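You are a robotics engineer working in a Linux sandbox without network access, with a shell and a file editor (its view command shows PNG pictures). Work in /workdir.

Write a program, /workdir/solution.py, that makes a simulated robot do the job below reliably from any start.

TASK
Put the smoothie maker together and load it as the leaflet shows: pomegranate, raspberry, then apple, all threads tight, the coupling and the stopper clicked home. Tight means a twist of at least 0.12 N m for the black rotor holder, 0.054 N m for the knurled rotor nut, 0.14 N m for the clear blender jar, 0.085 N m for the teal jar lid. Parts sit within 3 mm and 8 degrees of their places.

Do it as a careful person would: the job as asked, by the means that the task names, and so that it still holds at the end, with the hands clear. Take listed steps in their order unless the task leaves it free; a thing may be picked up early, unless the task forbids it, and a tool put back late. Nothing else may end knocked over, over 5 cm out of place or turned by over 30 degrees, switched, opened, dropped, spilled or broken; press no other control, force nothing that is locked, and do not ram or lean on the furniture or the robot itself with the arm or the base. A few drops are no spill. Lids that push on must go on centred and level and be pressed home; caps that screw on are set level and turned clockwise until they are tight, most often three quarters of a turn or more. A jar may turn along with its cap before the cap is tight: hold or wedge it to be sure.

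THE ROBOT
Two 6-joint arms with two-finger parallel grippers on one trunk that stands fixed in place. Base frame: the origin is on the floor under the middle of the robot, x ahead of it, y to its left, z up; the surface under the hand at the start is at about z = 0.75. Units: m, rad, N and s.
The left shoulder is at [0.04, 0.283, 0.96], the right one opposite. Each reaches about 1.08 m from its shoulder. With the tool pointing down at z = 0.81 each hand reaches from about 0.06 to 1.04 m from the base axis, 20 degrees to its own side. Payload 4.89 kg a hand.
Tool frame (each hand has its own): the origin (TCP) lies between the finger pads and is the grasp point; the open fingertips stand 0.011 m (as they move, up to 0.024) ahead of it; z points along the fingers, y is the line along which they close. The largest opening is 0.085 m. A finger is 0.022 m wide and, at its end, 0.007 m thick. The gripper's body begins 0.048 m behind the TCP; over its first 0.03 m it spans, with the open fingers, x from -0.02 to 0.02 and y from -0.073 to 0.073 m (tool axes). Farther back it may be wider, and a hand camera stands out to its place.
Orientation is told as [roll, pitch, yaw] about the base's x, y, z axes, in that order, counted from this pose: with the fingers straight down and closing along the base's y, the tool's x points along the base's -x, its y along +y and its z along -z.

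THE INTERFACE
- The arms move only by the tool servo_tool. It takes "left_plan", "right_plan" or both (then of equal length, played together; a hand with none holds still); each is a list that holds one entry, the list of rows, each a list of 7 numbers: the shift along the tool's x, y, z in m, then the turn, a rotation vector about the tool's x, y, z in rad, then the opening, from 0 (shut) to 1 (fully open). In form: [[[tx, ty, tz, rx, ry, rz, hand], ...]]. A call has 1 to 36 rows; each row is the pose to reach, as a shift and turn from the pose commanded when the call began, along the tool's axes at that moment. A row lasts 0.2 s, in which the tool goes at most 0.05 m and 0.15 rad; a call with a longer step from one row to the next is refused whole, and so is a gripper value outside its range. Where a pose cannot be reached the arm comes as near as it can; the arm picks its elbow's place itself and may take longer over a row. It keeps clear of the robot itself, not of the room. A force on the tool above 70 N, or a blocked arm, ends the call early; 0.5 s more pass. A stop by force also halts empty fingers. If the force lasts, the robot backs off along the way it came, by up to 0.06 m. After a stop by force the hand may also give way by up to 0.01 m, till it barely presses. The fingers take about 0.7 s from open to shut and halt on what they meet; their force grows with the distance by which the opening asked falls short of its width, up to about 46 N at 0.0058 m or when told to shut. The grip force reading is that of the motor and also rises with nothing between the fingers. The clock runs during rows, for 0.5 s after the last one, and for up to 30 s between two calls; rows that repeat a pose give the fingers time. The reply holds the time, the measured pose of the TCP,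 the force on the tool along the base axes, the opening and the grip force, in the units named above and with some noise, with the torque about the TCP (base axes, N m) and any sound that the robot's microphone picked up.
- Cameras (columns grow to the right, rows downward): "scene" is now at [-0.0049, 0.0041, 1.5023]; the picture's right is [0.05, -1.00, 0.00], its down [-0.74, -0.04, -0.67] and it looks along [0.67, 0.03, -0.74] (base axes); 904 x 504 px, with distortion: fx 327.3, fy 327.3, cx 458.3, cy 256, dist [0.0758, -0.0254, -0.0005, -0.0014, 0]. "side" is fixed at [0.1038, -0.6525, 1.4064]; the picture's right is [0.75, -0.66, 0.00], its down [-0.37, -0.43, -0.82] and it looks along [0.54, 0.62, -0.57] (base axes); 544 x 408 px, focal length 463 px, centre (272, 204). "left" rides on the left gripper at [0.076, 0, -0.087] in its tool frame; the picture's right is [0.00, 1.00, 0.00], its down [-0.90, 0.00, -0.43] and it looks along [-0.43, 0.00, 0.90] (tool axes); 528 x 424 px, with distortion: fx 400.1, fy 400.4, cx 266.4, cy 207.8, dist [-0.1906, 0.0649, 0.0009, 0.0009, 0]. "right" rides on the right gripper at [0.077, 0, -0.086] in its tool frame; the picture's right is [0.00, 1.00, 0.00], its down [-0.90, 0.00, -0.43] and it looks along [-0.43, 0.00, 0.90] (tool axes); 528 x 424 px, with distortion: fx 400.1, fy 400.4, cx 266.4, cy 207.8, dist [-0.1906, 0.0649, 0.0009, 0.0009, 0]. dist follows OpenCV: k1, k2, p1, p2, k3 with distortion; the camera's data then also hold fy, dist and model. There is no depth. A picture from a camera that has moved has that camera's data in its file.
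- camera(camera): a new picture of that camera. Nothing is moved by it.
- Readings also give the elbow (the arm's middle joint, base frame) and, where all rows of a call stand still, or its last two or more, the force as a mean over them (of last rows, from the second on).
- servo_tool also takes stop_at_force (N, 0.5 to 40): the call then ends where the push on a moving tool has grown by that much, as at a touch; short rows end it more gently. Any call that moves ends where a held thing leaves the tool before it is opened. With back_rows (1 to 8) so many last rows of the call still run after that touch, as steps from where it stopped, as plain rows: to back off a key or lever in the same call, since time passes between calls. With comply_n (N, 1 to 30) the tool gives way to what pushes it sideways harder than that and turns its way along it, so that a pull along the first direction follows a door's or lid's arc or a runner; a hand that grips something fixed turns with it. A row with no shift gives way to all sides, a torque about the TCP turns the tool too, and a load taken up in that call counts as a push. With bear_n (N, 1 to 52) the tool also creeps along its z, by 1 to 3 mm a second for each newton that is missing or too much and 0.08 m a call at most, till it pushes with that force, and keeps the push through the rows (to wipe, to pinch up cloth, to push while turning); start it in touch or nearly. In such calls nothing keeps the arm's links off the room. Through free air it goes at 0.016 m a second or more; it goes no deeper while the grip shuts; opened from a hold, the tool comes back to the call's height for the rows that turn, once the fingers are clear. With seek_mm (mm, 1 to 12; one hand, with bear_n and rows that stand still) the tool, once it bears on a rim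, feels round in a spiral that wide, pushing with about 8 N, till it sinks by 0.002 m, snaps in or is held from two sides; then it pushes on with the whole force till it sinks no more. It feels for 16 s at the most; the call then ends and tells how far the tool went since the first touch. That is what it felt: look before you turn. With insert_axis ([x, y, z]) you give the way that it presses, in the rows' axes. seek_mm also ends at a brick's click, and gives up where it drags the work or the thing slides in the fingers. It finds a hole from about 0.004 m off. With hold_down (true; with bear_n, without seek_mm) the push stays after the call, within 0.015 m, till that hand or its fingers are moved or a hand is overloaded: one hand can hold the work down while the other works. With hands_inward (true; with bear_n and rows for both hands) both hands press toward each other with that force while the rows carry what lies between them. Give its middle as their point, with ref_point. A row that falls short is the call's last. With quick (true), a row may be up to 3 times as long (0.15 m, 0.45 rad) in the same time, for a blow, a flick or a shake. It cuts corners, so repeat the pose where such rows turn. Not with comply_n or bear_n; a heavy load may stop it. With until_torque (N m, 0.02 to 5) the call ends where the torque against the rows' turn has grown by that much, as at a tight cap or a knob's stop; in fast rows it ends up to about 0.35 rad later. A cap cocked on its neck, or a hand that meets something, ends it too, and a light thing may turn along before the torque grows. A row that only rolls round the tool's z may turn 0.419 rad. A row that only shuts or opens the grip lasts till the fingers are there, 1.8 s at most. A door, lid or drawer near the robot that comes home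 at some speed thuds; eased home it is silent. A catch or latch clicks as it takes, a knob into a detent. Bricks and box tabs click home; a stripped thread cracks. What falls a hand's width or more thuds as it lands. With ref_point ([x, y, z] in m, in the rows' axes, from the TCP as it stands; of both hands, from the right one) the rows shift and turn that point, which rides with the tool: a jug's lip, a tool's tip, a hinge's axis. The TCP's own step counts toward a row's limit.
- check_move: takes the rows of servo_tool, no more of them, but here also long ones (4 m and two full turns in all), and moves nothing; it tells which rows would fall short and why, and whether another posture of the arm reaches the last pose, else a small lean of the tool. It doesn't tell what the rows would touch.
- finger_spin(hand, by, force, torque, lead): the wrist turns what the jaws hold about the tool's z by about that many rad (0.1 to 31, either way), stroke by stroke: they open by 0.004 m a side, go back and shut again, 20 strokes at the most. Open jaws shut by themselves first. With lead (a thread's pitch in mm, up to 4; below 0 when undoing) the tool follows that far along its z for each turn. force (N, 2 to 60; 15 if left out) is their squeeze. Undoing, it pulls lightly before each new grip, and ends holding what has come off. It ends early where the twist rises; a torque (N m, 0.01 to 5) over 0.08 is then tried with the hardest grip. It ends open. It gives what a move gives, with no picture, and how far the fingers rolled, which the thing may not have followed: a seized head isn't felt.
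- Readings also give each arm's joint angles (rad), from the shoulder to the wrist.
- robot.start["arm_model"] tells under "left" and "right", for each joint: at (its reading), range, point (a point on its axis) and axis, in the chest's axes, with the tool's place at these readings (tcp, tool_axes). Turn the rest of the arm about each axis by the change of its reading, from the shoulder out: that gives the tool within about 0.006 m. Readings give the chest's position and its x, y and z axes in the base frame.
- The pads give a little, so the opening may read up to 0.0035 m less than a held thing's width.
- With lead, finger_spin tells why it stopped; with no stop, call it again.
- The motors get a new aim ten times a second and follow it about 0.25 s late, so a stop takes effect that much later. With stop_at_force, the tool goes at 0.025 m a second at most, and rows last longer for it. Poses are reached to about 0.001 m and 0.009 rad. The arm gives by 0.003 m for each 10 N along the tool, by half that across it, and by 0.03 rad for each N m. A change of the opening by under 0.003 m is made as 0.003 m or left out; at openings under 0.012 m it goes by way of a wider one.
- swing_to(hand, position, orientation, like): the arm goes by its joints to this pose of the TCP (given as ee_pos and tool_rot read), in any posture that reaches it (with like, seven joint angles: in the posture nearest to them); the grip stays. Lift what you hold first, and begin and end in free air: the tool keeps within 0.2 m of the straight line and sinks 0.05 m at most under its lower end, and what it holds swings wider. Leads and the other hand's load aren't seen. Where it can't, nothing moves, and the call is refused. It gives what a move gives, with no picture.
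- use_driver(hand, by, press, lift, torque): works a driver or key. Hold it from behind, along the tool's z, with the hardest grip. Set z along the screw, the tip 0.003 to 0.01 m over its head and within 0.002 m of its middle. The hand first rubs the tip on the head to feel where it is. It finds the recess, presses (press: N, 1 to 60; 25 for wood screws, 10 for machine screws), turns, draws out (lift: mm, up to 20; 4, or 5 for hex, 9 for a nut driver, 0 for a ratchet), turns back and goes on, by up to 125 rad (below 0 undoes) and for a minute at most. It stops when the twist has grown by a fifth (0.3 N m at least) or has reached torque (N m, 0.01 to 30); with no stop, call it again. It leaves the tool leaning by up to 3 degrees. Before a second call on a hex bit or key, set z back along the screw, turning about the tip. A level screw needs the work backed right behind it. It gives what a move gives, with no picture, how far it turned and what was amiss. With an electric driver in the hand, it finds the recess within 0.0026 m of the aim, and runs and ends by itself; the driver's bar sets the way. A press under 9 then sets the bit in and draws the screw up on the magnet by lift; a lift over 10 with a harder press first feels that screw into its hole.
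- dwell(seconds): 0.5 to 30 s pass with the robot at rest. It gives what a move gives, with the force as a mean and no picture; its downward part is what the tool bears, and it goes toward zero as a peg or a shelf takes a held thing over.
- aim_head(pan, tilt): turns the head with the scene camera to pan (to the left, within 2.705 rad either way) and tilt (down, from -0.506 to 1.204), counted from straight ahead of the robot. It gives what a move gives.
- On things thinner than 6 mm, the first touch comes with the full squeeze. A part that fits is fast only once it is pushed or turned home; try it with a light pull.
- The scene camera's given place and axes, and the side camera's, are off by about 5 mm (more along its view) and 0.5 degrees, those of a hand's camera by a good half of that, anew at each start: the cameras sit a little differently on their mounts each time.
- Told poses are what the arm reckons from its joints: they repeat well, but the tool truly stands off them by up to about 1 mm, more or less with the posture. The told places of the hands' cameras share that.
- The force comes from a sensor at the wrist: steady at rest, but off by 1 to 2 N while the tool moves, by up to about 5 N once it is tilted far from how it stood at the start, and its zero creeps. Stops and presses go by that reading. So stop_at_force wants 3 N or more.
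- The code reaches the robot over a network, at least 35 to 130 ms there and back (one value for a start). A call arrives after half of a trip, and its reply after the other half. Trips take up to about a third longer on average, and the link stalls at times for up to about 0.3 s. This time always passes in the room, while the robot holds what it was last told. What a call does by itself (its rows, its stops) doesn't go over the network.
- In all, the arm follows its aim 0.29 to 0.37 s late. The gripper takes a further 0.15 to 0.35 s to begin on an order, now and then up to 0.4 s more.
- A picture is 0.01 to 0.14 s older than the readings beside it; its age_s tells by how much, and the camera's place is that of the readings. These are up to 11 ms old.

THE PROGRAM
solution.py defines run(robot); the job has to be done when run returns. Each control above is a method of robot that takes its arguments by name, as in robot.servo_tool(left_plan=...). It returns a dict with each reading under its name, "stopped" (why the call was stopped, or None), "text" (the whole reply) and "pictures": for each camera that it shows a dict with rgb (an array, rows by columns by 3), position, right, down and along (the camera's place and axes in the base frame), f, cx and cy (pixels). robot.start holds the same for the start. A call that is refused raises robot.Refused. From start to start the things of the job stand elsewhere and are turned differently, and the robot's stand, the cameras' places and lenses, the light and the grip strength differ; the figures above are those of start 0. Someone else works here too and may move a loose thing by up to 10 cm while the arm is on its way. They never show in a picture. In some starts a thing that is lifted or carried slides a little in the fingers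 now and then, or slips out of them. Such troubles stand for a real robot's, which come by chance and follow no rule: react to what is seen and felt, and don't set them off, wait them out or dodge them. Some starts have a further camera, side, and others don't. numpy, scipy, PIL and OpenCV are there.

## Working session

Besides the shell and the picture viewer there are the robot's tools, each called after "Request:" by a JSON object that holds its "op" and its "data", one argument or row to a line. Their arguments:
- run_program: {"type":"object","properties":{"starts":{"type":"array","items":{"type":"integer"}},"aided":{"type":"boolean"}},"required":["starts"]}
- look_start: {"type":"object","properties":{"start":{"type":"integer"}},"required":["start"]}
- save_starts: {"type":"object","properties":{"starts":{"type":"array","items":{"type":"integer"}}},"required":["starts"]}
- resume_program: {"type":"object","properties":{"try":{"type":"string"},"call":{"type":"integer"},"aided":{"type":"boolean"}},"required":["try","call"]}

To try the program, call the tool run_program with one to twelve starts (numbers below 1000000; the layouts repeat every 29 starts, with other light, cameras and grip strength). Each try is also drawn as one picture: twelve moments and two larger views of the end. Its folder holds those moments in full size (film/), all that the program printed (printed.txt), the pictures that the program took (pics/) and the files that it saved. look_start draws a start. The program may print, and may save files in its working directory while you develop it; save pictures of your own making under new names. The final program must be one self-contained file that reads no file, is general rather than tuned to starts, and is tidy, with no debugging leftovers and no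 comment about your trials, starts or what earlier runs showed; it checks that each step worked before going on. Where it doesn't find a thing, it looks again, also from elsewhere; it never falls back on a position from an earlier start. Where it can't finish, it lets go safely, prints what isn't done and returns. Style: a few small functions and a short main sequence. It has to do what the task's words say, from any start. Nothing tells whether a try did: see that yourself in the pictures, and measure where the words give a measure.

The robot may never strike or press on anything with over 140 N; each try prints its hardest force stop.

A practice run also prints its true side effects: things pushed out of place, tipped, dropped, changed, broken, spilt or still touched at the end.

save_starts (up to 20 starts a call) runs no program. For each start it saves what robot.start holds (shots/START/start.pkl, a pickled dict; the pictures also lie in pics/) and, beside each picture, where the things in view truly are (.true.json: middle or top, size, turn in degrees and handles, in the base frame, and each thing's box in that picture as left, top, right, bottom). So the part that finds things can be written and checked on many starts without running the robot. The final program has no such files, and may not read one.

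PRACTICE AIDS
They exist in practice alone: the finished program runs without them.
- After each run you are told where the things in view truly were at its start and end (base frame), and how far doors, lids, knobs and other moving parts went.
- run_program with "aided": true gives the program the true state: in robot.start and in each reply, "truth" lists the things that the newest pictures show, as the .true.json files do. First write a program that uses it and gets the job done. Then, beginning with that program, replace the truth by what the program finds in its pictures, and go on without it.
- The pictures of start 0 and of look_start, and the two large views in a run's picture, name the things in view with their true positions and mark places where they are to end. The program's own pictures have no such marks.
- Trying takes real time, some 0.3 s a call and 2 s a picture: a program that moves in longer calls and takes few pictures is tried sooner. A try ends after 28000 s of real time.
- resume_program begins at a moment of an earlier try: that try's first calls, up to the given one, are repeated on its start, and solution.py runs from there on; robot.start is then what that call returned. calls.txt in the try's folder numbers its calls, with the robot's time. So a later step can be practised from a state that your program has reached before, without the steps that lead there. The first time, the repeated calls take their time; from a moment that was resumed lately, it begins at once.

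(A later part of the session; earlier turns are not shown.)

View /workdir/v/a.png

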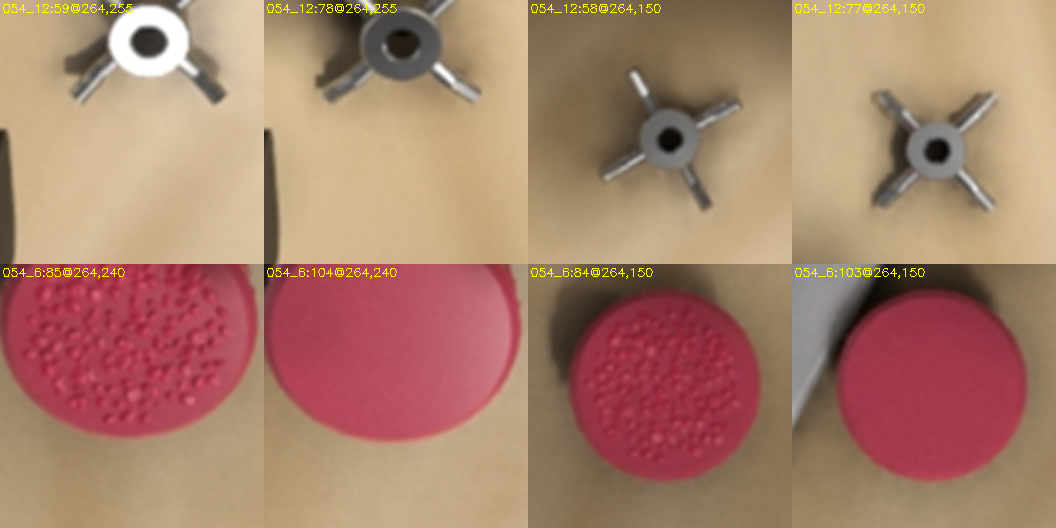

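```bash
cd /workdir && ls && wc -l dev/*.py && cat build.py && cat dev/job.py
```

```text
body.py
build.py
crop.py
dev
dev_bak5
lay.py
lib0.py
mont.py
nn.sh
pic.py
pics
runs
shots
solution.py
start0
v
   65 dev/bench.py
   23 dev/colstat.py
   17 dev/data.py
  113 dev/hand.py
  373 dev/job.py
  111 dev/kin.py
   14 dev/ld.py
  103 dev/plan.py
  142 dev/scene.py
  268 dev/see.py
   13 dev/t1.py
    9 dev/t10.py
   19 dev/t2.py
   16 dev/t3.py
   27 dev/t4.py
   17 dev/t5.py
   24 dev/t6.py
   22 dev/t7.py
   14 dev/t8.py
   32 dev/t9.py
   56 dev/tail.py
   33 dev/x1.py
    5 dev/x2.py
 1516 total
import sys,re
final=len(sys.argv)>1 and sys.argv[1]=='final'
out=open('dev/kin.py').read().rstrip()
for n in ('see','bench','hand','plan','scene','job'):
    out+='\n\n\n'+open(f'dev/{n}.py').read().split('#---\n')[1].rstrip()
out+='\n'
if final: out=''.join(l for l in out.splitlines(True) if not l.rstrip().endswith('#dev'))
else:
    out+=open('dev/tail.py').read()
    for a in sys.argv[1:]:
        if a.endswith('.pkl'):
            import zlib,base64
            out+='STATE=%r\n'%base64.b64encode(zlib.compress(open(a,'rb').read(),9)).decode()
        else: out+=open(a).read()
open('solution.py','w').write(out); compile(out,'solution.py','exec'); print(len(out.splitlines()),'lines')
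from scene import *
#---
STROKE, CROSS = (2.6, -2.3), (1.0, -0.57)
# The opening of the fingers, the height over the table at which their tips must come to rest, and the push.
PROBES = {"coupling": (0.0, 0.0793, 45), "holder": (0.02, 0.104, 5), "ring": (0.052, 0.0953, 6), "nut": (0.0, 0.1263, 5),
          "jar": (0.05, 0.2172, 5), "lid": (0.03, 0.2303, 5), "stopper": (0.0, 0.241, 42)}
STILL = [np.zeros(6)] * 4


def survey(scene):
    """Looks over the whole table from above, each hand on its side."""
    views = []
    for hand in scene.hands:
        hand.grip(0.085)
        for x, y in [(0.46, 0.31), *((x, 0.1) for x in (0.46, 0.62, 0.78, 0.92)), *((x, 0.31) for x in (0.92, 0.78, 0.62))]:
            roll, target = hand.roll(*hand.pose()), np.array([x + 0.06 * (x > 0.9), y * hand.sign, TABLE])
            poses = [pose for pose in gazes(np.array([x, y * hand.sign, 1.2]), target) if hand.reaches(*pose)]
            hand.go(*min(poses, key=lambda pose: abs(pose[1][0, 1]) + 0.1 * abs(hand.roll(*pose) - roll)))
            views.append(hand.snap())
        hand.go(*hand.rest)
    if not scene.sightings:
        scene.acquaint(views)
    scene.learn(views)
    note("survey", *[f"{p.name[:4]} {p.score:.2f} {err(p, p.middle)}" for p in scene.parts.values()])  #dev


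def tune(scene):
    """Has each hand look at a near part from three sides, which tells how its camera sits."""
    for hand in scene.hands:
        part = min((scene.parts[name] for name in ("coupling", "lid", "stopper", "holder")),
                   key=lambda part: abs(apart(part.middle, hand.shoulder) - 0.6))
        room = use(scene, hand)
        scene.sightings.append((copy.copy(part), [hand.look(room, part.middle, 0.2, roll) for roll in (2.1, 0.0, -2.1)]))
    calibrate([hand.eye for hand in scene.hands], scene.sightings)
    scene.tuned = True
    note("mounts", *[(hand.eye.mount * 1000).round(1) for hand in scene.hands])  #dev


def use(scene, hand):
    """Sends the other hands to rest, and gives the room in which this one moves."""
    room = scene.room()
    for other in scene.hands:
        if other is not hand and apart(other.pose()[0], other.rest[0]) > 0.02:
            other.travel(room, *other.rest)
    return room


def close_in(scene, part, choose):
    """Brings a hand over the part, and again if it has been moved meanwhile. Gives the plan to take it, if there still is one."""
    plan = choose(part)
    for again in range(4):
        before = part.middle
        scene.locate(part, plan.hand.look(use(scene, plan.hand), before, 0.24, plan.hand.roll(plan.p, plan.R)))
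        plan = choose(part)
        if plan is None:
            return None
        room = use(scene, plan.hand)
        plan.hand.grip(plan.width + SLACK)
        plan.hand.travel(room, *way_in(plan.p, plan.R)[-1])
        score, middle, _ = fit(part, [plan.hand.snap()], part.middle, [part.axes])
        note("hover", part.name, plan.hand.side, "m", plan.margin, "tilt", np.hypot(*plan.R[:2, 2]).round(2), "score %.2f" % score, mm(middle - part.middle), err(part, middle))  #dev
        if score > 0.35 * part.score and apart(middle, part.middle) < 0.006 or again and apart(before, part.middle) < 0.003:
            return plan
    raise Trouble(f"the {part.name} can't be made out")


def grips(hand, part):
    return max(FITS[part.name].width - 0.007, 0.002) < hand.read("gripper_width") < FITS[part.name].width + 0.003


def take(part, plan, lift=0.02):
    """Goes in from over the part, grips it and lifts it."""
    hand = plan.hand
    hand.go(*way_in(plan.p, plan.R)[-1])
    G.hold.add(part.name)  #dev
    hand.touch(plan.p + plan.R[:, 2] * 0.003 * racked(part), 4 if racked(part) else 6)
    if np.linalg.norm(hand.pose()[0] - plan.p) > 0.0045:
        raise Trouble(f"the fingers met something beside the {part.name}")
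    hand.grip(0)
    note("gripped", part.name, hand.read("gripper_width"), mm(hand.pose()[0] - plan.p))  #dev
    if grips(hand, part):
        hand.take_up(part, plan.p)
        hand.go(hand.pose()[0] + UP * lift, step=0.008)
    if not grips(hand, part):
        raise Trouble(f"the {part.name} is not in the grip")


def let_go(hand, middle):
    """Opens the fingers and draws the hand back from the part, which stays at middle."""
    part, (p, R) = hand.load, hand.pose()
    hand.grip(hand.read("gripper_width") + 0.011)
    hand.load, part.middle, part.axes = None, middle, R @ hand.axes
    part.axes = swing(part.axes[:, 2], unit(part.axes[:, 2] * [1, 1, 0]) if part.lies() else UP) @ part.axes
    hand.go(p - R[:, 2] * HOVER, step=0.02)


def put_down(scene, hand, p, R):
    hand.travel(scene.room(), p + UP * 0.02, R)
    hand.slid()  #dev
    hand.touch(p - UP * 0.012)
    middle = hand.pose()[0] + R @ hand.offset
    note("put", hand.load.name, mm(hand.pose()[0] - p))  #dev
    let_go(hand, np.append(middle[:2], (p + R @ hand.offset)[2]))
    scene.settle()


def make_room(scene, parts):
    """Moves parts to free places until each of these can be taken from straight above."""
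    for _ in range(20):
        part = scene.next_errand(parts)
        if part is None:
            return
        plan = close_in(scene, part, scene.errand)
        if plan:
            scene.shifted.add(part.name)
            take(part, plan)
            put_down(scene, plan.hand, *plan.put)
    raise Trouble("the parts can't be laid out")


def fetch(scene, part):
    """Gives the hand that has taken the part from straight above."""
    for _ in range(4):
        make_room(scene, [part])
        plan = close_in(scene, part, scene.fitting)
        if plan:
            take(part, plan)
            return plan.hand
    raise Trouble(f"the {part.name} can't be taken")


def draw_nearer(scene):
    """Draws the base a little toward the robot if no hand could stand upright over the whole machine."""
    base = scene.base
    hand = min(scene.hands, key=lambda hand: apart(hand.shoulder, base.middle))
    if apart(hand.shoulder, base.middle) > REACH and scene.todo == ORDER:
        plan = close_in(scene, base, lambda part: options(part, [hand], scene.room(part), [0.0])[0])
        way = unit((hand.shoulder - base.middle) * [1, 1, 0]) * np.clip(apart(hand.shoulder, base.middle) - REACH + 0.008, 0, 0.035)
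        take(base, plan, 0.005)
        note("weight", hand.read("ft_force"))  #dev
        hand.touch(hand.pose()[0] + way, 8)
        hand.touch(hand.pose()[0] - UP * 0.008)
        let_go(hand, np.append(hand.pose()[0][:2], TABLE + base.height / 2))
        note("drawn", mm(way), base.middle)  #dev


def aim(scene, hand, part):
    """Looks past the held part at its place; gives the pose that holds it there with its foot on the table's level."""
    mark, hang = scene.mark(), hand.offset[2] + part.height / 2
    height = max(mark.middle[2] + mark.height / 2 + 0.11, TABLE + scene.clearance(part) + hang + 0.007)
    for _ in range(3):
        before, R = mark.middle, hand.plumb(mark.middle, STROKE[0])
        hand.travel(scene.room(), np.append(before[:2] - R[:2, 0] * (EYE[0] - max(mark.radius, 0.027)), height), R)
        scene.locate(mark, hand.snap())
        if apart(before, mark.middle) < 0.01:
            return hand.holding(np.append(scene.base.middle[:2], TABLE + part.height / 2), R @ hand.axes)
    raise Trouble(f"the place of the {part.name} can't be made out")


def set_on(scene, hand, part):
    """Lowers the part into its place, feeling for the way in where it meets a rim. Gives the torque of the free hand."""
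    rim, rest = FITS[part.name].rim, FITS[part.name].rest
    p, R = aim(scene, hand, part)
    hand.go(p + UP * scene.clearance(part), R, step=0.02)
    if hand.slid():
        raise Trouble(f"the {part.name} has slid in the fingers")
    free = np.mean([hand.rest_torque() for _ in range(3 if FITS[part.name].twist else 1)])
    hand.touch(p + UP * (rim + 0.006))
    if (hand.pose()[0] - p)[2] < rim + 0.007:
        hand.steady(p + UP * (rim + 0.004), R)
    if not hand.touch(p + UP * (rest - 0.007)):
        raise Trouble(f"the place of the {part.name} is not felt")
    note("set", part.name, hand.side, "foot %.4f" % (hand.pose()[0] - p)[2], mm(hand.pose()[0] - p)[:2], hand.read("ft_force"), free)  #dev
    if part.name == "ring":
        return free
    hand.rows(STILL * 2, bear_n=4)
    note("  bear", "foot %.4f" % (hand.pose()[0] - p)[2], hand.read("ft_force"))  #dev
    for width in (2.5, 5):
        if (hand.pose()[0] - p)[2] > min((rim + rest) / 2, rest + 0.003):
            hand.rows(STILL, bear_n=25 if part.name == "coupling" else 8, seek_mm=width)
            note("  seek", width, "foot %.4f" % (hand.pose()[0] - p)[2], mm(hand.pose()[0] - p)[:2], str(hand.reading["stopped"])[-70:-40])  #dev
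    if (hand.pose()[0] - p)[2] > rest + 0.003:
        raise Trouble(f"the {part.name} doesn't go in")
    return free


def twist(hand, angle, step, **options):
    """Turns the held part clockwise about its own axis while pressing on it."""
    rows = [[0, 0, 0, 0, 0, step * (k + 1)] for k in range(min(round(angle / step), 36))]
    stopped = hand.rows(rows, bear_n=6, ref_point=[float(x) for x in hand.offset], **options)
    if stopped and "torque grew" not in stopped:
        raise Trouble(f"the {hand.load.name} can't be turned: {stopped}")


def tighten(hand, goal, free):
    """Turns on in small steps as long as the thread resists; tells whether it has got tight."""
    twists = []
    while len(twists) < 2 or np.mean(twists[-3:]) > 0.4 * goal and hand.roll(*hand.pose()) > STROKE[1] - 0.55:
        twist(hand, 0.025, 0.025)
        twists.append(hand.read("wrist_torque")[2] - free)
        if sum(twists[-3:]) > 3 * goal or twists[-1] > 1.5 * goal:
            note("  tight", np.array(twists), hand.roll(*hand.pose()).round(2), hand.pose()[0][2], hand.read("ft_force"))  #dev
            return True
    note("  loose", np.array(twists), hand.roll(*hand.pose()).round(2), hand.pose()[0][2], hand.read("ft_force"))  #dev
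    return False


def regrip(hand):
    """Lets go, turns the hand back to the start of a stroke and grips again."""
    p, R = hand.pose()
    back = STROKE[0] - hand.roll(p, R)
    hand.grip(hand.read("gripper_width") + 0.011)
    hand.rows([[0, 0, 0, 0, 0, -back * k / 14] for k in range(1, 15)])
    hand.go(p + R @ (hand.offset * [1, 1, 0]), turn(UP * back) @ swing(R[:, 2], -UP) @ R)
    hand.offset[:2] = 0
    hand.grip(0)


def screw(hand, part, free):
    """Screws the part on, stroke by stroke, until it is tight."""
    goal, turned = FITS[part.name].twist, 0
    while turned < (55 if part.name == "nut" else 20):
        if hand.roll(*hand.pose()) < STROKE[1] + 0.3:
            regrip(hand)
        roll = hand.roll(*hand.pose())
        twist(hand, roll - STROKE[1], 0.07, until_torque=max(0.5 * goal, 0.05))
        if tighten(hand, goal, free):
            return
        turned += max(roll - hand.roll(*hand.pose()), 0.2)
    raise Trouble(f"the {part.name} doesn't get tight")


def probe(hand, part, R):
    """Presses on the part with the fingertips, and tells by their height whether it is home."""
    opening, top, push = PROBES[part.name]
    p = np.append(part.middle[:2], TABLE + top + fingertips(opening))
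    hand.grip(opening)
    hand.go(p + UP * 0.035, R)
    hand.steady(p + UP * 0.018, R)
    hand.touch(p - UP * 0.004)
    first = hand.pose()[0][2] - p[2]  #dev
    hand.rows(STILL * 3, bear_n=push)
    proud = hand.pose()[0][2] - p[2]
    note("probe", part.name, "%.4f %.4f" % (first, proud), hand.read("ft_force"), extra(hand))  #dev
    hand.go(p + UP * 0.035, step=0.02)
    return abs(proud) < 0.002


def feel_axis(hand, ring):
    """Shuts the hand on the holder's flange, both ways across, which tells exactly where the ring belongs."""
    for roll in CROSS:
        p, R = np.append(ring.middle[:2], TABLE + 0.084 + fingertips(0.059)), hand.plumb(ring.middle, roll)
        hand.grip(0.074)
        hand.go(p + UP * 0.06, R)
        hand.go(p + UP * 0.025, R)
        hand.touch(p, 6)
        hand.grip(0)
        note("axis", hand.read("gripper_width"), mm((hand.pose()[0] - p) @ R[:, 1]), hand.read("ft_force"))  #dev
        ring.middle = ring.middle + R[:, 1] * ((hand.pose()[0] - p) @ R[:, 1])
        hand.grip(0.068)
        hand.go(p + UP * 0.06, step=0.02)


def level(hand, ring):
    """Pinches a ring that hangs askew on the holder's neck at its high side, which levels it, and lets it down again."""
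    leans = [turn(upright(k * np.pi / 12)[:, 0] * 0.24) for k in range(24)]
    score, _, axes = fit(ring, [hand.snap()], ring.middle + UP * 0.0065, leans, 0.002)
    high = -unit(axes[:, 2] * [1, 1, 0])
    p = np.append((ring.middle + high * (ring.radius - FITS["ring"].width / 2))[:2], TABLE + 0.105 + fingertips(0))
    R = min((upright(np.arctan2(high[0], -high[1]) + k * np.pi) for k in (0, 1)), key=lambda R: abs(hand.roll(p, R)))
    note("level", "%.2f" % score, high, tilt(ring), err(ring, ring.middle))  #dev
    hand.go(p + UP * 0.03, R)
    hand.grip(0.017)
    hand.touch(p + UP * 0.002)
    hand.steady(p, R)
    hand.grip(0)
    note("  pinch", hand.read("gripper_width"), mm(hand.pose()[0] - p), hand.read("ft_force"), hand.snap() and tilt(ring))  #dev
    hand.steady(p, R)
    hand.touch(p - UP * 0.004, 3)
    note("  down", hand.read("gripper_width"), mm(hand.pose()[0] - p), hand.read("ft_force"), hand.snap() and tilt(ring))  #dev
    hand.grip(0.017)
    hand.go(p + UP * 0.04, step=0.02)


def seen_home(scene, hand, part):
    """Whether the part is seen from above to lie in its place."""
    view = hand.look(scene.room(), part.middle, 0.2 + TABLE + FITS[part.name].rim - part.middle[2], hand.roll(*hand.pose()))
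    score, middle, _ = fit(part, [view], part.middle, part.rests(False)[0])
    note("check", part.name, "%.2f" % score, mm(middle - part.middle), err(part, part.middle), tilt(part))  #dev
    return score > 0.25 and apart(middle, part.middle) < 0.008


def is_home(scene, hand, part):
    """Checks the part that has just been let go, and helps it home where a press or a pinch can do that."""
    if part.name not in PROBES:
        return seen_home(scene, hand, part)
    if part.name != "ring":
        return any(probe(hand, part, hand.pose()[1]) for _ in range(2))
    for _ in range(8):
        feel_axis(hand, part)
        if all(probe(hand, part, hand.plumb(part.middle, roll)) for roll in CROSS[::-1]):
            return True
        level(hand, part)
    return False


def mount(scene, part):
    hand = fetch(scene, part)
    free = set_on(scene, hand, part)
    if FITS[part.name].twist:
        screw(hand, part, free)
    if part.name in PROBES:
        p, R = hand.pose()
        scene.base.middle[:2] = (p + R @ hand.offset)[:2]
    let_go(hand, scene.seat(part))
    if not is_home(scene, hand, part):
        raise Trouble(f"the {part.name} is not home")
    scene.todo.remove(part.name)
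    done(scene, part)  #dev


def withdraw(scene, hand):
    """Puts down what the hand still holds, and takes the hand up and out of the way."""
    part, (p, R) = hand.load, hand.pose()
    if part and grips(hand, part):
        hand.line(p + UP * 0.03, step=0.008, stop_at_force=8)
        p, R = hand.pose()
        carried = part.moved(p + R @ hand.offset, R @ hand.axes)
        for p, R, _ in itertools.islice(placings(carried, Plan(hand, p, R, FITS[part.name].width), scene.room(), scene.spots(carried)), 1):
            put_down(scene, hand, p, R)
    else:
        hand.load = None
        hand.grip(hand.opening or hand.read("gripper_width") + 0.011)
        hand.line(p - R[:, 2] * HOVER * (p[2] < 1.04), step=0.02)
    hand.go(*hand.raised(*hand.pose(), hand.rest[0][2]))
    hand.go(*hand.rest)


def work(scene):
    if not restore(scene):  #dev
      work0(scene)  #dev
    while scene.todo:
        mount(scene, scene.loose()[0])
    use(scene, None)


def work0(scene):
    for hand in scene.hands:
        withdraw(scene, hand)
    survey(scene)
    if not scene.tuned:
        tune(scene)
    draw_nearer(scene)
    make_room(scene, scene.loose())
    done(scene, None)  #dev


def run(robot):
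    robot = Log(robot)  #dev
    scene = Scene([Hand(robot, side) for side in ("left", "right")])
    troubles = collections.Counter()
    while scene.todo and troubles[len(scene.todo)] < TRIES:
        try:
            work(scene)
        except (Trouble, robot.Refused) as trouble:
            print("Trouble:", trouble)
            troubles[len(scene.todo)] += 1
            dump(scene, trouble)  #dev
            if "not home" in str(trouble) or "its place" in str(trouble) or "tight" in str(trouble): break  #dev
    print("Not done: " + ", ".join(scene.todo) if scene.todo else "The smoothie maker is put together and loaded.")


TRIES = 3
```

```bash
cd /workdir && cat dev/scene.py dev/plan.py
```

```text
from plan import *
#---
PLAINEST = ("base", "coupling", "lid", "raspberry", "pomegranate", "apple", "ring", "holder", "stopper", "jar", "nut", "rotor")


class Scene:
    """What is known of the table: the parts, which of them are still to be fitted, and everything else on it."""

    def __init__(self, hands):
        self.hands, self.parts, self.todo = hands, kit(), list(ORDER)
        self.base, self.plate = self.parts["base"], self.parts["plate"]
        self.top, self.clutter, self.shifted, self.sightings, self.tuned = None, None, set(), [], False

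    def loose(self):
        return [self.parts[name] for name in self.todo]

    def stack(self):
        return [self.base] + [self.parts[name] for name in ORDER if name not in self.todo]

    def mark(self):
        """The topmost part of the machine by which its axis can be seen."""
        return [part for part in self.stack() if part.name in ("base", "coupling", *RIMS)][-1]

    def seat(self, part):
        return np.append(self.base.middle[:2], TABLE + FITS[part.name].home + part.height / 2)

    def clearance(self, part):
        """The height over the table at which the part's foot is well clear of the machine."""
        return max(FITS[part.name].rim, *(other.middle[2] + other.height / 2 - TABLE for other in self.stack())) + 0.018

    def heights(self, *without):
        return stamp(self.clutter, [part for part in self.parts.values() if part not in without and part.middle is not None])

    def room(self, *without):
        return Room(self.heights(*without))

    def fitters(self):
        """The hands that can stand upright over the whole smoothie maker."""
        return [hand for hand in self.hands if apart(hand.shoulder, self.base.middle) < REACH + 0.01]

    def over_edge(self, part):
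        """How far the part's middle lies outside the plate's edge."""
        return (np.abs((part.middle - self.plate.middle) @ self.plate.axes) - self.plate.corners().max(0))[:2].max()

    def settle(self):
        """Puts the fitted parts on the base's axis, and the loose ones on what lies under them."""
        for part in self.stack()[1:]:
            part.middle = self.seat(part)
        for part in self.loose():
            if part.middle is not None and (self.over_edge(part) < 0 or part.foot() < TABLE + 0.012):
                part.middle = part.middle + UP * (TABLE + self.plate.height * (self.over_edge(part) < 0) - part.foot())

    def acquaint(self, views):
        """Learns from the first pictures of the table how the cameras see it."""
        for hand in self.hands:
            hand.eye.balance([view for view in views if view.eye is hand.eye])
        for name in ("coupling", "lid", "raspberry", "pomegranate", "holder", "stopper"):
            self.sightings.append((self.parts[name].moved(*search(self.parts[name], views, False)[1:]), views))
        calibrate([hand.eye for hand in self.hands], self.sightings)

    def learn(self, views):
        """Finds everything in a set of pictures of the whole table: first where it was last seen, then anywhere."""
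        if self.base.score:
            self.place(self.mark(), *search(self.mark(), views, False, around=self.mark().middle)[1:])
            self.base.axes = fit(self.base, views, self.base.middle, self.base.rests(False)[0], 0.002)[2]
        taken, sought = [self.base] * bool(self.base.score), []
        for part in (self.parts[name] for name in PLAINEST if name in self.todo or not self.base.score):
            found = (0,) if part.middle is None else refine(part, views, part.middle, part.axes)
            note("again", part.name, "%.2f %.2f" % (part.score, found[0])) if part.score else None  #dev
            (taken if found[0] > 0.65 * part.score else sought).append(part)
        for part in sought:
            may_lie = part.name == "jar" or part.score > 0
            score, part.middle, part.axes = best(search(part, views, lying, taken) for lying in {False, may_lie})
            note("sought", part.name, "%.2f" % score, part.lies(), part.middle, err(part, part.middle), tilt(part)) if part.score else None  #dev
            if score < max(0.4 * part.score, 0.15):
                part.middle = None
                raise Trouble(f"the {part.name} is not to be seen")
            part.score = part.score or score
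            taken.append(part)
        self.plate.score, self.plate.middle, self.plate.axes = search(self.plate, views, False)
        ring, rotor, board = (self.parts[name] for name in ("ring", "rotor", "board"))
        if board.middle is None:
            along = (rotor.middle - ring.middle) * [1, 1, 0]
            board.middle, board.axes = np.append((ring.middle + along / 2)[:2], TABLE + 0.0035), swing(np.eye(3)[0], unit(along))
            ring.middle[2], rotor.middle[2] = (TABLE + part.floors[0] + part.height / 2 for part in (ring, rotor))
        self.settle()
        self.top, self.clutter = chart(views, self.parts.values())

    def place(self, part, middle, axes):
        part.middle, part.axes = middle, axes
        if part in self.stack():
            self.base.middle = np.append(middle[:2], self.base.middle[2])
        self.settle()

    def locate(self, part, view):
        """Finds the part again in a picture of the place where it was."""
        found = refine(part, [view], part.middle, part.axes)
        others = [other for other in [self.base, *self.loose()] if other.middle is not None and apart(other.middle, part.middle) > 0.005]
        farther = search(part, [view], part.lies(), others, part.middle)
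        score, middle, axes = farther if farther[0] > found[0] + 0.1 else found
        note("locate", part.name, "was %.2f" % part.score, "near %.2f" % found[0], "far %.2f" % farther[0], err(part, middle), "moved", mm(middle - part.middle))  #dev
        if score < 0.45 * part.score:
            raise Trouble(f"the {part.name} is not where it was")
        self.place(part, trace(part, view, middle) if part in self.stack() and part.name in RIMS else middle, axes)

    def fitting(self, part):
        """A way to take the part from straight above when its turn has come, or None if it has to be moved first."""
        if part.lies() or racked(part) or abs(self.over_edge(part)) < part.radius + 0.002:
            return None
        earlier = self.loose()[:self.todo.index(part.name)]
        heights = stamp(self.heights(part, *earlier), [other.moved(self.seat(other), np.eye(3)) for other in earlier])
        return next((plan for plan in options(part, self.fitters(), Room(heights), [0.0]) if plan.margin > 1), None)

    def spots(self, part):
        """Free places for the part, the best first."""
        space = ndimage.distance_transform_edt(self.top & (self.heights(part) == 0)) * CELL
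        spots = lattice(np.array([0.6, 0.0, TABLE]), (0.22, 0.4), 0.02).reshape(-1, 3)
        spots = spots[np.min([apart(spots, hand.shoulder) for hand in self.fitters() or self.hands], 0) < 0.82]
        spots = spots[(beneath(space, spots) > part.radius + 0.015) & (apart(spots, self.base.middle) > 0.15)]
        return spots[np.argsort(0.03 * apart(spots, part.middle) - beneath(space, spots).clip(0, part.radius + 0.045))]

    def errand(self, part):
        """A way to take the part to a free place from which it can go on, or None."""
        room, spots = self.room(part), self.spots(part)[:90:3]
        plans = options(part, self.hands, room, TILTS)
        for plan in sorted(plans, key=lambda plan: (plan.margin < 2, not rights(part, plan)))[:12]:
            for p, R, after in placings(part, plan, room, spots):
                if not after.lies() or any(rights(after, then) and then.margin > 2 for then in options(after, self.hands, room, TILTS)):
                    return plan._replace(put=(p, R))

    def next_errand(self, parts):
        """The part to move so that these can be fitted: one of them, or else one that stands in their way."""
        stuck = sorted((part for part in parts if not self.fitting(part)), key=lambda part: part.name == "jar")
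        near = [part for part in self.loose() if part not in stuck and part.name not in self.shifted
                and any(apart(part.middle, other.middle) < 0.13 for other in stuck)]
        for least, candidates in ((2, stuck + near), (1, stuck)):
            for part in candidates:
                plan = self.errand(part)
                if plan and plan.margin >= least:
                    return part
        if stuck:
            raise Trouble(f"no way to take the {stuck[0].name}")
from hand import *
#---
# For each part, in the leaflet's order: its width in the grip and the height of the fingertips over its foot; the height of
# its foot over the table when it is caught on a rim, when it has been set on in line, and when it is home; its twist.
Fit = collections.namedtuple("Fit", "width tips rim rest home twist", defaults=[None] * 4)
FITS = {
    "base": Fit(0.075, 0.065),
    "coupling": Fit(0.0204, 0.005, 0.074, 0.0707, 0.066),
    "holder": Fit(0.0588, 0.014, 0.073, 0.069, 0.066, 0.18),
    "ring": Fit(0.006, 0.0015, 0.104, 0.103, 0.0905),
    "rotor": Fit(0.0264, 0.001, 0.1217, 0.104, 0.104),
    "nut": Fit(0.0209, 0.003, 0.1213, 0.1187, 0.115, 0.08),
    "jar": Fit(0.0588, 0.097, 0.104, 0.1015, 0.0955, 0.19),
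    "pomegranate": Fit(0.046, 0.014, 0.2175, 0.2035, 0.127),
    "raspberry": Fit(0.046, 0.014, 0.2175, 0.2035, 0.153),
    "apple": Fit(0.046, 0.014, 0.2175, 0.2035, 0.179),
    "lid": Fit(0.059, 0.0095, 0.2172, 0.2153, 0.2095, 0.125),
    "stopper": Fit(0.025, 0.009, 0.2303, 0.2253, 0.224),
}
ORDER = list(FITS)[1:]
SLACK, HOVER, REACH = 0.014, 0.05, 0.85
TILTS = [0.0] + [sign * tilt for tilt in (0.18, 0.34, 0.48, 0.62, 0.78) for sign in (1, -1)]
Plan = collections.namedtuple("Plan", "hand p R width margin put", defaults=[None] * 2)


def apart(a, b):
    return np.linalg.norm((a - b)[..., :2], axis=-1)


def racked(part):
    return part.name == "ring" and part.foot() > TABLE + 0.012


def grasps(part, tilts):
    """Tool poses that have the standing part between the pads, with the width that it has there."""
    width, tips = FITS[part.name][:2]
    aside = (part.radius - width / 2) * (part.name == "ring")
    yaws = part.heading() + (np.arange(0.5, 4) * np.pi / 2 if part.name == "rotor" else np.arange(24) * np.pi / 12)
    for tilt, yaw in itertools.product(tilts, yaws):
        R = upright(yaw) @ turn([0, tilt, 0])
        corner = 0.011 * abs(np.sin(tilt))
        height = max(part.foot() + tips - corner, min(part.foot(), TABLE + 0.007) + 0.001 + corner)
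        tip = np.append(part.middle[:2] + R[:2, 2] * 0.008, height) + R[:, 1] * aside
        yield tip - R[:, 2] * fingertips(width), R, width


def lying_grasps(part, tilts):
    """The same for a part that lies on its side: the hand may lean along it and roll round it."""
    width, axis = FITS[part.name].width, part.axes[:, 2]
    for tilt, roll, yaw in itertools.product(tilts, (0, 0.2, -0.2, 0.36, -0.36, 0.5, -0.5), (0, np.pi)):
        R = turn(axis * roll) @ upright(part.heading() + yaw) @ turn([0, tilt, 0])
        below = 0.011 * abs(R[2, 0]) + (width / 2 + SLACK) * abs(R[2, 1]) + 0.0015
        depth = min(0.011, (part.radius - below) / -R[2, 2])
        tip = part.middle - axis * (R[:, 2] @ axis) * max(part.height / 2 - 0.025, 0) / 0.7 + R[:, 2] * depth
        if depth > 0.002:
            yield tip - R[:, 2] * fingertips(width), R, width


def rack_grasps(ring, _):
    """The same for the ring on its stand, whose boss leaves room inside the ring only for a corner of a fingertip."""
    for k, side, pitch in itertools.product(range(24), (1, -1), (0.4, -0.4)):
        out = side * upright(k * np.pi / 12)[:, 1]
        R = turn(np.cross(UP, out) * 0.35) @ turn(out * pitch) @ upright(k * np.pi / 12)
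        corner = ring.middle + out * (ring.radius - 0.0033) - UP * 0.0015
        yield corner - R[:, 2] * fingertips(0) + R[:, 0] * np.copysign(0.01, R[2, 0]), R, 0.004


def way_in(p, R, lift=0.0):
    return [(p + UP * lift, R), (p + UP * 0.02, R), (p - R[:, 2] * HOVER / 2, R), (p - R[:, 2] * HOVER, R)]


def options(part, hands, room, tilts):
    """The ways to take the part that keep off everything else, the roomiest and most upright first."""
    found, shape = [], None
    kind = rack_grasps if racked(part) else lying_grasps if part.lies() else grasps
    for (p, R, width), hand in itertools.product(kind(part, tilts), hands):
        shape = gripper(width, width + SLACK) if shape is None else shape
        margin = room.margin(hand, way_in(p, R), shape) if hand.reaches(p, R) else 0
        if margin > 0:
            cost = 2.5 * np.hypot(*R[:2, 2]) - min(margin, 3.3) + 0.05 * abs(hand.roll(p, R) - 1.5) + apart(p, hand.shoulder)
            found.append((cost, Plan(hand, p, R, width, margin)))
    return [plan for _, plan in sorted(found, key=lambda option: option[0])]


def rights(part, plan):
    """Whether the hand comes enough from the part's top for standing it on its foot."""
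    return plan.R[:, 2] @ part.axes[:, 2] < -0.55


def placings(part, plan, room, spots):
    """Poses in which the hand can put the part down, on its foot where the grasp allows, and the part as it then is."""
    hand, stand = plan.hand, rights(part, plan)
    tips = gripper(plan.width, plan.width + SLACK)
    shape = np.vstack([tips, (part.corners() @ part.axes.T + part.middle - plan.p) @ plan.R])
    turns = [turn(UP * k * np.pi / 12) @ (swing(part.axes[:, 2], UP) if stand else np.eye(3)) for k in range(24)]
    wrist = hand.posture(plan.p, plan.R)[0] * [0, 1, 0, 1]
    for spot in spots:
        middle = spot + UP * (part.height / 2 if stand else part.radius)
        poses = [(middle + Q @ (plan.p - part.middle), Q @ plan.R, part.moved(middle, Q @ part.axes)) for Q in turns
                 if stand or Q @ part.axes[:, 2] @ unit(hand.shoulder - middle) > 0.8]
        poses = [(p + UP * max(TABLE + 0.001 - (tips @ R[2] + p[2]).min(), 0), R, after) for p, R, after in poses]
        poses.sort(key=lambda pose: np.abs(hand.posture(*pose[:2])[0] - wrist) @ [0, 1, 2, 0.3])
        yield from itertools.islice((pose for pose in poses if room.margin(hand, way_in(*pose[:2], 0.008), shape) > 3), 1)
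```

```bash
cd /workdir && cat dev/hand.py dev/bench.py dev/tail.py dev/x2.py dev/ld.py nn.sh
```

```text
from bench import *
#---
class Trouble(Exception):
    """A step did not go as it should."""


def fingertips(opening):
    """How far the fingertips stand ahead of the TCP."""
    return np.interp(opening, [0.02, 0.03, 0.046, 0.059, 0.07, 0.085], [0.0241, 0.0236, 0.0217, 0.019, 0.0162, 0.0109])


def gripper(*openings):
    """Points on the outside of the gripper and its camera, in the tool's axes."""
    points = [*itertools.product(np.linspace(-0.055, 0.11, 12), (-0.02, 0.02), (-0.088, -0.125)),
              *itertools.product(np.linspace(0.06, 0.11, 4), (-0.02, 0.02), [-0.07]),
              *itertools.product((-0.02, 0.02), np.linspace(-0.04, 0.04, 6), [-0.048]), *drum(0.042, -0.078, -0.14)]
    for opening, back in itertools.product(openings, np.arange(0, 0.076, 0.0075)):
        wide = np.interp(back, [0.035, 0.06], [0.011, 0.02])
        out = opening / 2 + np.interp(back, [0, 0.012, 0.032, 0.05, 0.075], [0.007, 0.012, 0.016, 0.035, 0.066 - 0.38 * opening])
        points += itertools.product(np.linspace(-wide, wide, 4), (-out, -opening / 2, opening / 2, out), [fingertips(opening) - back])
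    return np.array(points)


class Hand(Arm):
    """An arm that knows its camera and its load, and finds its way through the room."""

    def __init__(self, robot, side):
        super().__init__(robot, side)
        self.eye, self.load, self.offset, self.axes, self.sight = Eye(), None, np.zeros(3), np.eye(3), None
        self.rest = np.array([0.32, 0.62 * self.sign, 1.12]), upright(0)

    def shape(self):
        if self.load is None:
            return gripper(self.opening)
        return np.vstack([gripper(self.read("gripper_width")), self.load.corners() @ self.axes.T + self.offset])

    def holding(self, middle, axes):
        """The tool's pose that gives the load this place."""
        R = axes @ self.axes.T
        return middle - R @ self.offset, R

    def snap(self):
        return View(self.robot.camera(camera=self.side)["pictures"][self.side], self.eye)

    def take_up(self, part, p):
        """Notes how the part lies in the fingers, which have shut on it at p, and how it looks there."""
        p, R = np.append(p[:2], self.pose()[0][2]), self.pose()[1]
        self.load, self.offset, self.axes = part, R.T @ (part.middle - p), R.T @ part.axes
        view, points = self.snap(), part.corners() @ self.axes.T + self.offset
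        clear = np.abs(np.abs(points[:, 1]) - self.read("gripper_width") / 2 - 0.004) > 0.007
        self.sight, part.middle = (view, view.project(points[clear] @ R.T + p)), None

    def slid(self):
        view, pixels = self.sight
        drift = view.drift(self.snap(), pixels)
        held(self, "held %.1f" % drift)  #dev
        return drift > 5

    def plumb(self, p, roll):
        """The upright attitude over p with this roll of the wrist."""
        return self.attitude([self.posture(p, DOWN)[0][0], 0, 0, roll])

    def go(self, p, R=None, **options):
        stopped = self.line(p, R, **options)
        if stopped and self.load is None and "left the tool" in stopped:
            stopped = self.line(p, R, **options)
        if stopped:
            raise Trouble(f"the {self.side} hand was stopped: {stopped}")

    def steady(self, p, R):
        """Goes to p and makes up for what the joints' friction leaves over."""
        for _ in range(6):
            self.go(p, R, step=0.01)
            if np.linalg.norm(self.pose()[0] - p) < 0.0003:
                return

    def raised(self, p, R, height):
        """The pose at another height, drawn toward the shoulder as far as the reach asks."""
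        poses = [(np.append((p + (self.shoulder - p) * k)[:2], height), R) for k in np.arange(0, 0.3, 0.01)]
        return next((pose for pose in poses if self.reaches(*pose)), poses[0])

    def travel(self, room, p, R):
        """Goes up, over and down, as low as leaves room all the way."""
        start, shape = self.pose(), self.shape()
        wanted = np.clip(min(room.margin(self, [pose], shape) for pose in (start, (p, R))), 0, 3)
        hang = -min((shape @ attitude[2]).min() for attitude in (start[1], R))
        for height in np.arange(max(start[0][2], p[2], TABLE + 0.065 + hang), 1.26, 0.025):
            corners = [self.raised(*start, height), self.raised(p, R, height), (p, R)]
            poses = [pose for leg in zip([start] + corners, corners) for pose in self.between(*leg, 0.015)]
            if room.margin(self, poses[1:], shape) >= wanted:
                for corner in corners[int(height < start[0][2] + 0.002):]:
                    self.go(*corner, step=0.02 if corner[0][2] < self.pose()[0][2] - 0.005 else 0.04)
                return
        raise Trouble(f"the {self.side} hand finds no way")

    def look(self, room, target, distance, roll):
        """A picture of the target from as nearly above as the arm can manage, with about this roll of the wrist."""
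        shape = gripper(self.opening, 0.085)
        for inward in np.arange(0, 2.0, 0.15):
            eye = target + distance * unit(UP + inward * unit((self.shoulder - target) * [1, 1, 0]))
            poses = [pose for pose in gazes(eye, target) if room.margin(self, [pose], shape) > 3]
            if poses:
                self.travel(room, *min(poses, key=lambda pose: abs(self.roll(*pose) - roll)))
                self.grip(0.085)
                return self.snap()
        raise Trouble(f"the {self.side} hand finds no place to look from")

    def touch(self, p, force=4):
        """Goes slowly to p and tells whether something was felt on the way."""
        stopped = self.line(p, step=0.003, stop_at_force=force)
        if stopped and "as much as was asked" not in stopped:
            raise Trouble(f"the {self.side} hand was stopped: {stopped}")
        return bool(stopped)
from see import *
#---
CELL = 0.002
SPOTS = lattice(np.array([0.7, 0.0, TABLE]), (0.6, 0.8), CELL)


def cells(points):
    """Column and row in the map for each point."""
    return (points[..., 1::-1] - SPOTS[0, 0, 1::-1]) / CELL


def beneath(image, points):
    column, row = np.moveaxis(np.int32(cells(points).round()), -1, 0)
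    return image[..., row.clip(0, SPOTS.shape[0] - 1), column.clip(0, SPOTS.shape[1] - 1)]


def stamp(heights, things):
    heights = heights.copy()
    for solid in sorted((solid for thing in things for solid in thing.solids()), key=lambda solid: solid[:, 2].max()):
        np.maximum(heights, fill(np.zeros_like(heights), cells(solid), solid[:, 2].max() - TABLE), out=heights)
    return heights


def chart(views, things):
    """Where the table's top is, and how high everything stands on it that is no part of the job."""
    bare, odd, white = np.zeros((3, *SPOTS.shape[:2]), bool)
    for view in views:
        pixels = view.project(SPOTS)
        known = np.zeros(view.tones.shape[:2], np.float32)
        for solid in (solid for thing in things for solid in thing.solids()):
            fill(known, view.project(solid), 1)
        seen = view.shows(pixels, 2)
        unknown = seen & (sample(grow(known, 5), pixels) < 0.5)
        bare |= seen & (sample(view.likeness("wood"), pixels) > 0.5)
        white |= unknown & (sample(view.likeness("white"), pixels) > 0.5)
        odd |= unknown
    wood = grow(np.uint8(bare), 5, cv2.MORPH_OPEN)
    top = grow(fill(np.zeros(bare.shape, np.float32), np.argwhere(wood)[:, ::-1], 1), 6, cv2.MORPH_ERODE) > 0
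    clutter = grow(grow(np.uint8(top & odd & ~bare), 2, cv2.MORPH_CLOSE), 4, cv2.MORPH_OPEN) > 0
    # Wide white things are the leaflets, which lean back from their front edges.
    sheets = grow(grow(np.uint8(clutter & white), 8, cv2.MORPH_CLOSE), 14, cv2.MORPH_OPEN)
    slope = np.zeros(bare.shape, np.float32)
    for row in range(1, len(slope)):
        slope[row] = (slope[row - 1] + 2 * CELL) * ((sheets[row] > 0) | (slope[row - 1] > 0) & (wood[row] == 0))
    return top, np.maximum(np.float32(0.085) * (clutter & (grow(slope, 4) == 0)), cv2.dilate(slope.clip(0, 0.28), np.ones((9, 15))))


class Room:
    """Tells how well the arm, and what it holds, keep off everything on the table."""

    MARGINS = (0.002, 0.004, 0.008, 0.014)

    def __init__(self, heights):
        self.near = np.array([grow(heights + margin * (heights > 0.017), round(margin / CELL)) for margin in self.MARGINS])
        self.wide = cv2.dilate(heights, np.ones((51, 51)))

    def margin(self, arm, poses, shape):
        """How many of the margins the shape, given in the tool's axes, keeps in all poses; -1 where the arm can't go."""
        if not all(arm.reaches(*pose) for pose in poses):
            return -1
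        links = np.vstack([arm.links(*pose) for pose in poses])
        if (links[:, 2] < TABLE + 0.065 + beneath(self.wide, links)).any():
            return -1
        points = np.vstack([shape @ R.T + p for p, R in poses])
        return int((points[:, 2] > TABLE + beneath(self.near, points)).all(1).sum())


# ---- development only ----
KEY={'base':'motor base','ring':'sealing ring','rotor':'steel rotor','pomegranate':'pomegranate puck','raspberry':'raspberry puck','apple':'apple puck','coupling':'coupling','holder':'holder','nut':'rotor nut','jar':'blender jar','lid':'jar lid','stopper':'stopper','plate':'white plate','board':'drying board'}
class G: seen={}; hold=set(); truth={}; notes=None; n=0; t=0; pic=0
def note(*a):
    G.notes.write(f'[{G.n} t{G.t:.0f} p{G.pic}] '+' '.join(str(x.round(4).tolist()).replace(' ','') if isinstance(x,np.ndarray) else ('%.3f'%x if isinstance(x,float) else str(x)) for x in a)+'\n')
def mm(v): return (np.asarray(v)*1000).round(1)
def true(part): return np.array(G.truth[part.name]['centre']) if part.name in G.truth else np.full(3,np.nan)
def tilt(part): return G.truth.get(part.name,{}).get('tilt')
def err(part,middle): return 'e'+str(mm(middle-true(part)).tolist()).replace(' ','') if part.name in G.truth else ''
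def said(rep): return [l[:170] for l in rep['text'].split('\n') if not l.startswith(('left','right','chest','head','t:'))] or ''
def extra(hand): return said(hand.reading)
def done(scene,part): note('DONE',part and part.name); save(scene)
def held(hand,tag):
    p,R=hand.pose(); note(tag,hand.load.name,'true',mm(R.T@(true(hand.load)-p)-hand.offset),'tilt',tilt(hand.load),'w',hand.read('gripper_width'))
STATE=None
def restore(scene):
    import pickle,zlib,base64
    if not STATE or scene.tuned: return False
    scene.tuned=scene.sightings=True
    d=pickle.loads(zlib.decompress(base64.b64decode(STATE))); G.n,G.pic,G.truth=d['n'],0,d['truth']
    for h,e,o in zip(scene.hands,d['eyes'],d['openings']): (h.eye.mount,h.eye.wood),h.opening=e,o
    for n,(s,m,a) in d['parts'].items(): scene.parts[n].score,scene.parts[n].middle,scene.parts[n].axes=s,m,a
    scene.top,scene.clutter,scene.todo,scene.shifted=d['top'],d['clutter'],d['todo'],d['shifted']
    for h in scene.hands: h.reading=h.robot.dwell(seconds=0.5)
    return True
class Log:
    def __init__(s,r): s._r=r; s.start=r.start; s.Refused=r.Refused; s.f=open('log.txt','w',buffering=1); G.notes=open('notes.txt','w',buffering=1); G.truth={}; G.n=0; G.pic=0
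    def __getattr__(s,name):
        fn=getattr(s._r,name)
        def call(**kw):
            rep=fn(**kw); G.n+=1; G.pic+=name=='camera'
            for t in rep.get('truth') or []:
                for k,n in KEY.items():
                    if n in t['name']:
                        if k in G.truth and k not in G.hold and np.linalg.norm(np.subtract(t['centre'],G.truth[k]['centre']))>0.008: note('MOVED',k,mm(np.subtract(t['centre'],G.truth[k]['centre'])),'tilt',t['tilt'],'last seen',G.seen.get(k),'at',t['centre'])
                        G.truth[k]=t; G.seen[k]=G.n
            hs=[h for h in ('left','right') if h+'_plan' in kw or kw.get('hand')==h]
            o=' '.join(f'{k}={v}' for k,v in kw.items() if not k.endswith('_plan') and k!='ref_point')
            ln=f'{G.n} {name[:6]} {o} '
            if 't' in rep:
                G.t=rep['t']; ln+=f"t{rep['t']} "
                for h in hs:
                    if h+'_plan' in kw: ln+=f"n{len(kw[h+'_plan'][0])} g{kw[h+'_plan'][0][-1][6]*85:.0f} "
                    ln+=f"{h[0].upper()} {rep[h+'_ee_pos']} {rep[h+'_tool_rot']} F{rep[h+'_ft_force']} T{rep[h+'_wrist_torque']} w{rep[h+'_gripper_width']} ".replace(', ',',')
                ln+=str(said(rep))
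                if 'heard' in rep['text'] or (rep['stopped'] and 'asked' not in rep['stopped']): note('>>',said(rep))
            s.f.write(ln+'\n'); return rep
        return call
def dump(scene,trouble):
    import traceback
    note('TROUBLE',trouble,[f.name for f in traceback.extract_tb(trouble.__traceback__)][1:]); save(scene)
def save(scene):
    import pickle
    pickle.dump(dict(n=G.n,openings=[h.opening for h in scene.hands],parts={n:(p.score,p.middle,p.axes) for n,p in scene.parts.items()},top=scene.top,clutter=scene.clutter,todo=scene.todo,shifted=scene.shifted,truth=G.truth,eyes=[(h.eye.mount,h.eye.wood) for h in scene.hands],readings=[{k:v for k,v in h.reading.items() if k!='pictures'} for h in scene.hands]),open(f'scene{G.n}.pkl','wb'))

def run(robot):
    robot=Log(robot); scene=Scene([Hand(robot,s) for s in ('left','right')]); restore(scene)
    hand=min(scene.hands,key=lambda h:apart(h.pose()[0],scene.base.middle)); hand.opening=0.068; ring=scene.parts['ring']; ring.middle=np.append(hand.pose()[0][:2],scene.seat(ring)[2]); ring.axes=np.eye(3)
    print(is_home(scene,hand,ring)); hand.snap(); print(true(ring),tilt(ring)); print(open('notes.txt').read())
import sys,pickle,types,importlib.util
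sys.path.insert(0,'/workdir/dev')
from job import *
import builtins,scene as _s,job as _j
class Fake:
    start={}
def load(f):
    d=pickle.load(open(f,'rb')); hs=[Hand(Fake,s) for s in ('left','right')]; sc=Scene(hs)
    for h,e,r in zip(hs,d['eyes'],d['readings']): h.eye.mount,h.eye.wood=e; h.reading=r
    for n,(s,m,a) in d['parts'].items(): sc.parts[n].score,sc.parts[n].middle,sc.parts[n].axes=s,m,a
    sc.top,sc.clutter,sc.todo,sc.shifted=d['top'],d['clutter'],d['todo'],d['shifted']; return sc,d['truth']
def draw(sc,f='/workdir/v/b.png'):
    H=sc.heights(); im=cv2.applyColorMap(np.uint8(np.clip(H/0.12,0,1)**0.5*255),cv2.COLORMAP_JET); im[~sc.top]//=2
    cv2.imwrite(f,cv2.resize(im[130:520,130:670][::-1,::-1],None,fx=1.6,fy=1.6,interpolation=0))
#!/bin/bash
# nn.sh run start pattern
grep -E "${3:-.}" runs/$1_start$2/notes.txt | grep -v -E "${4:-tighten}" | cut -c1-${5:-175}
```

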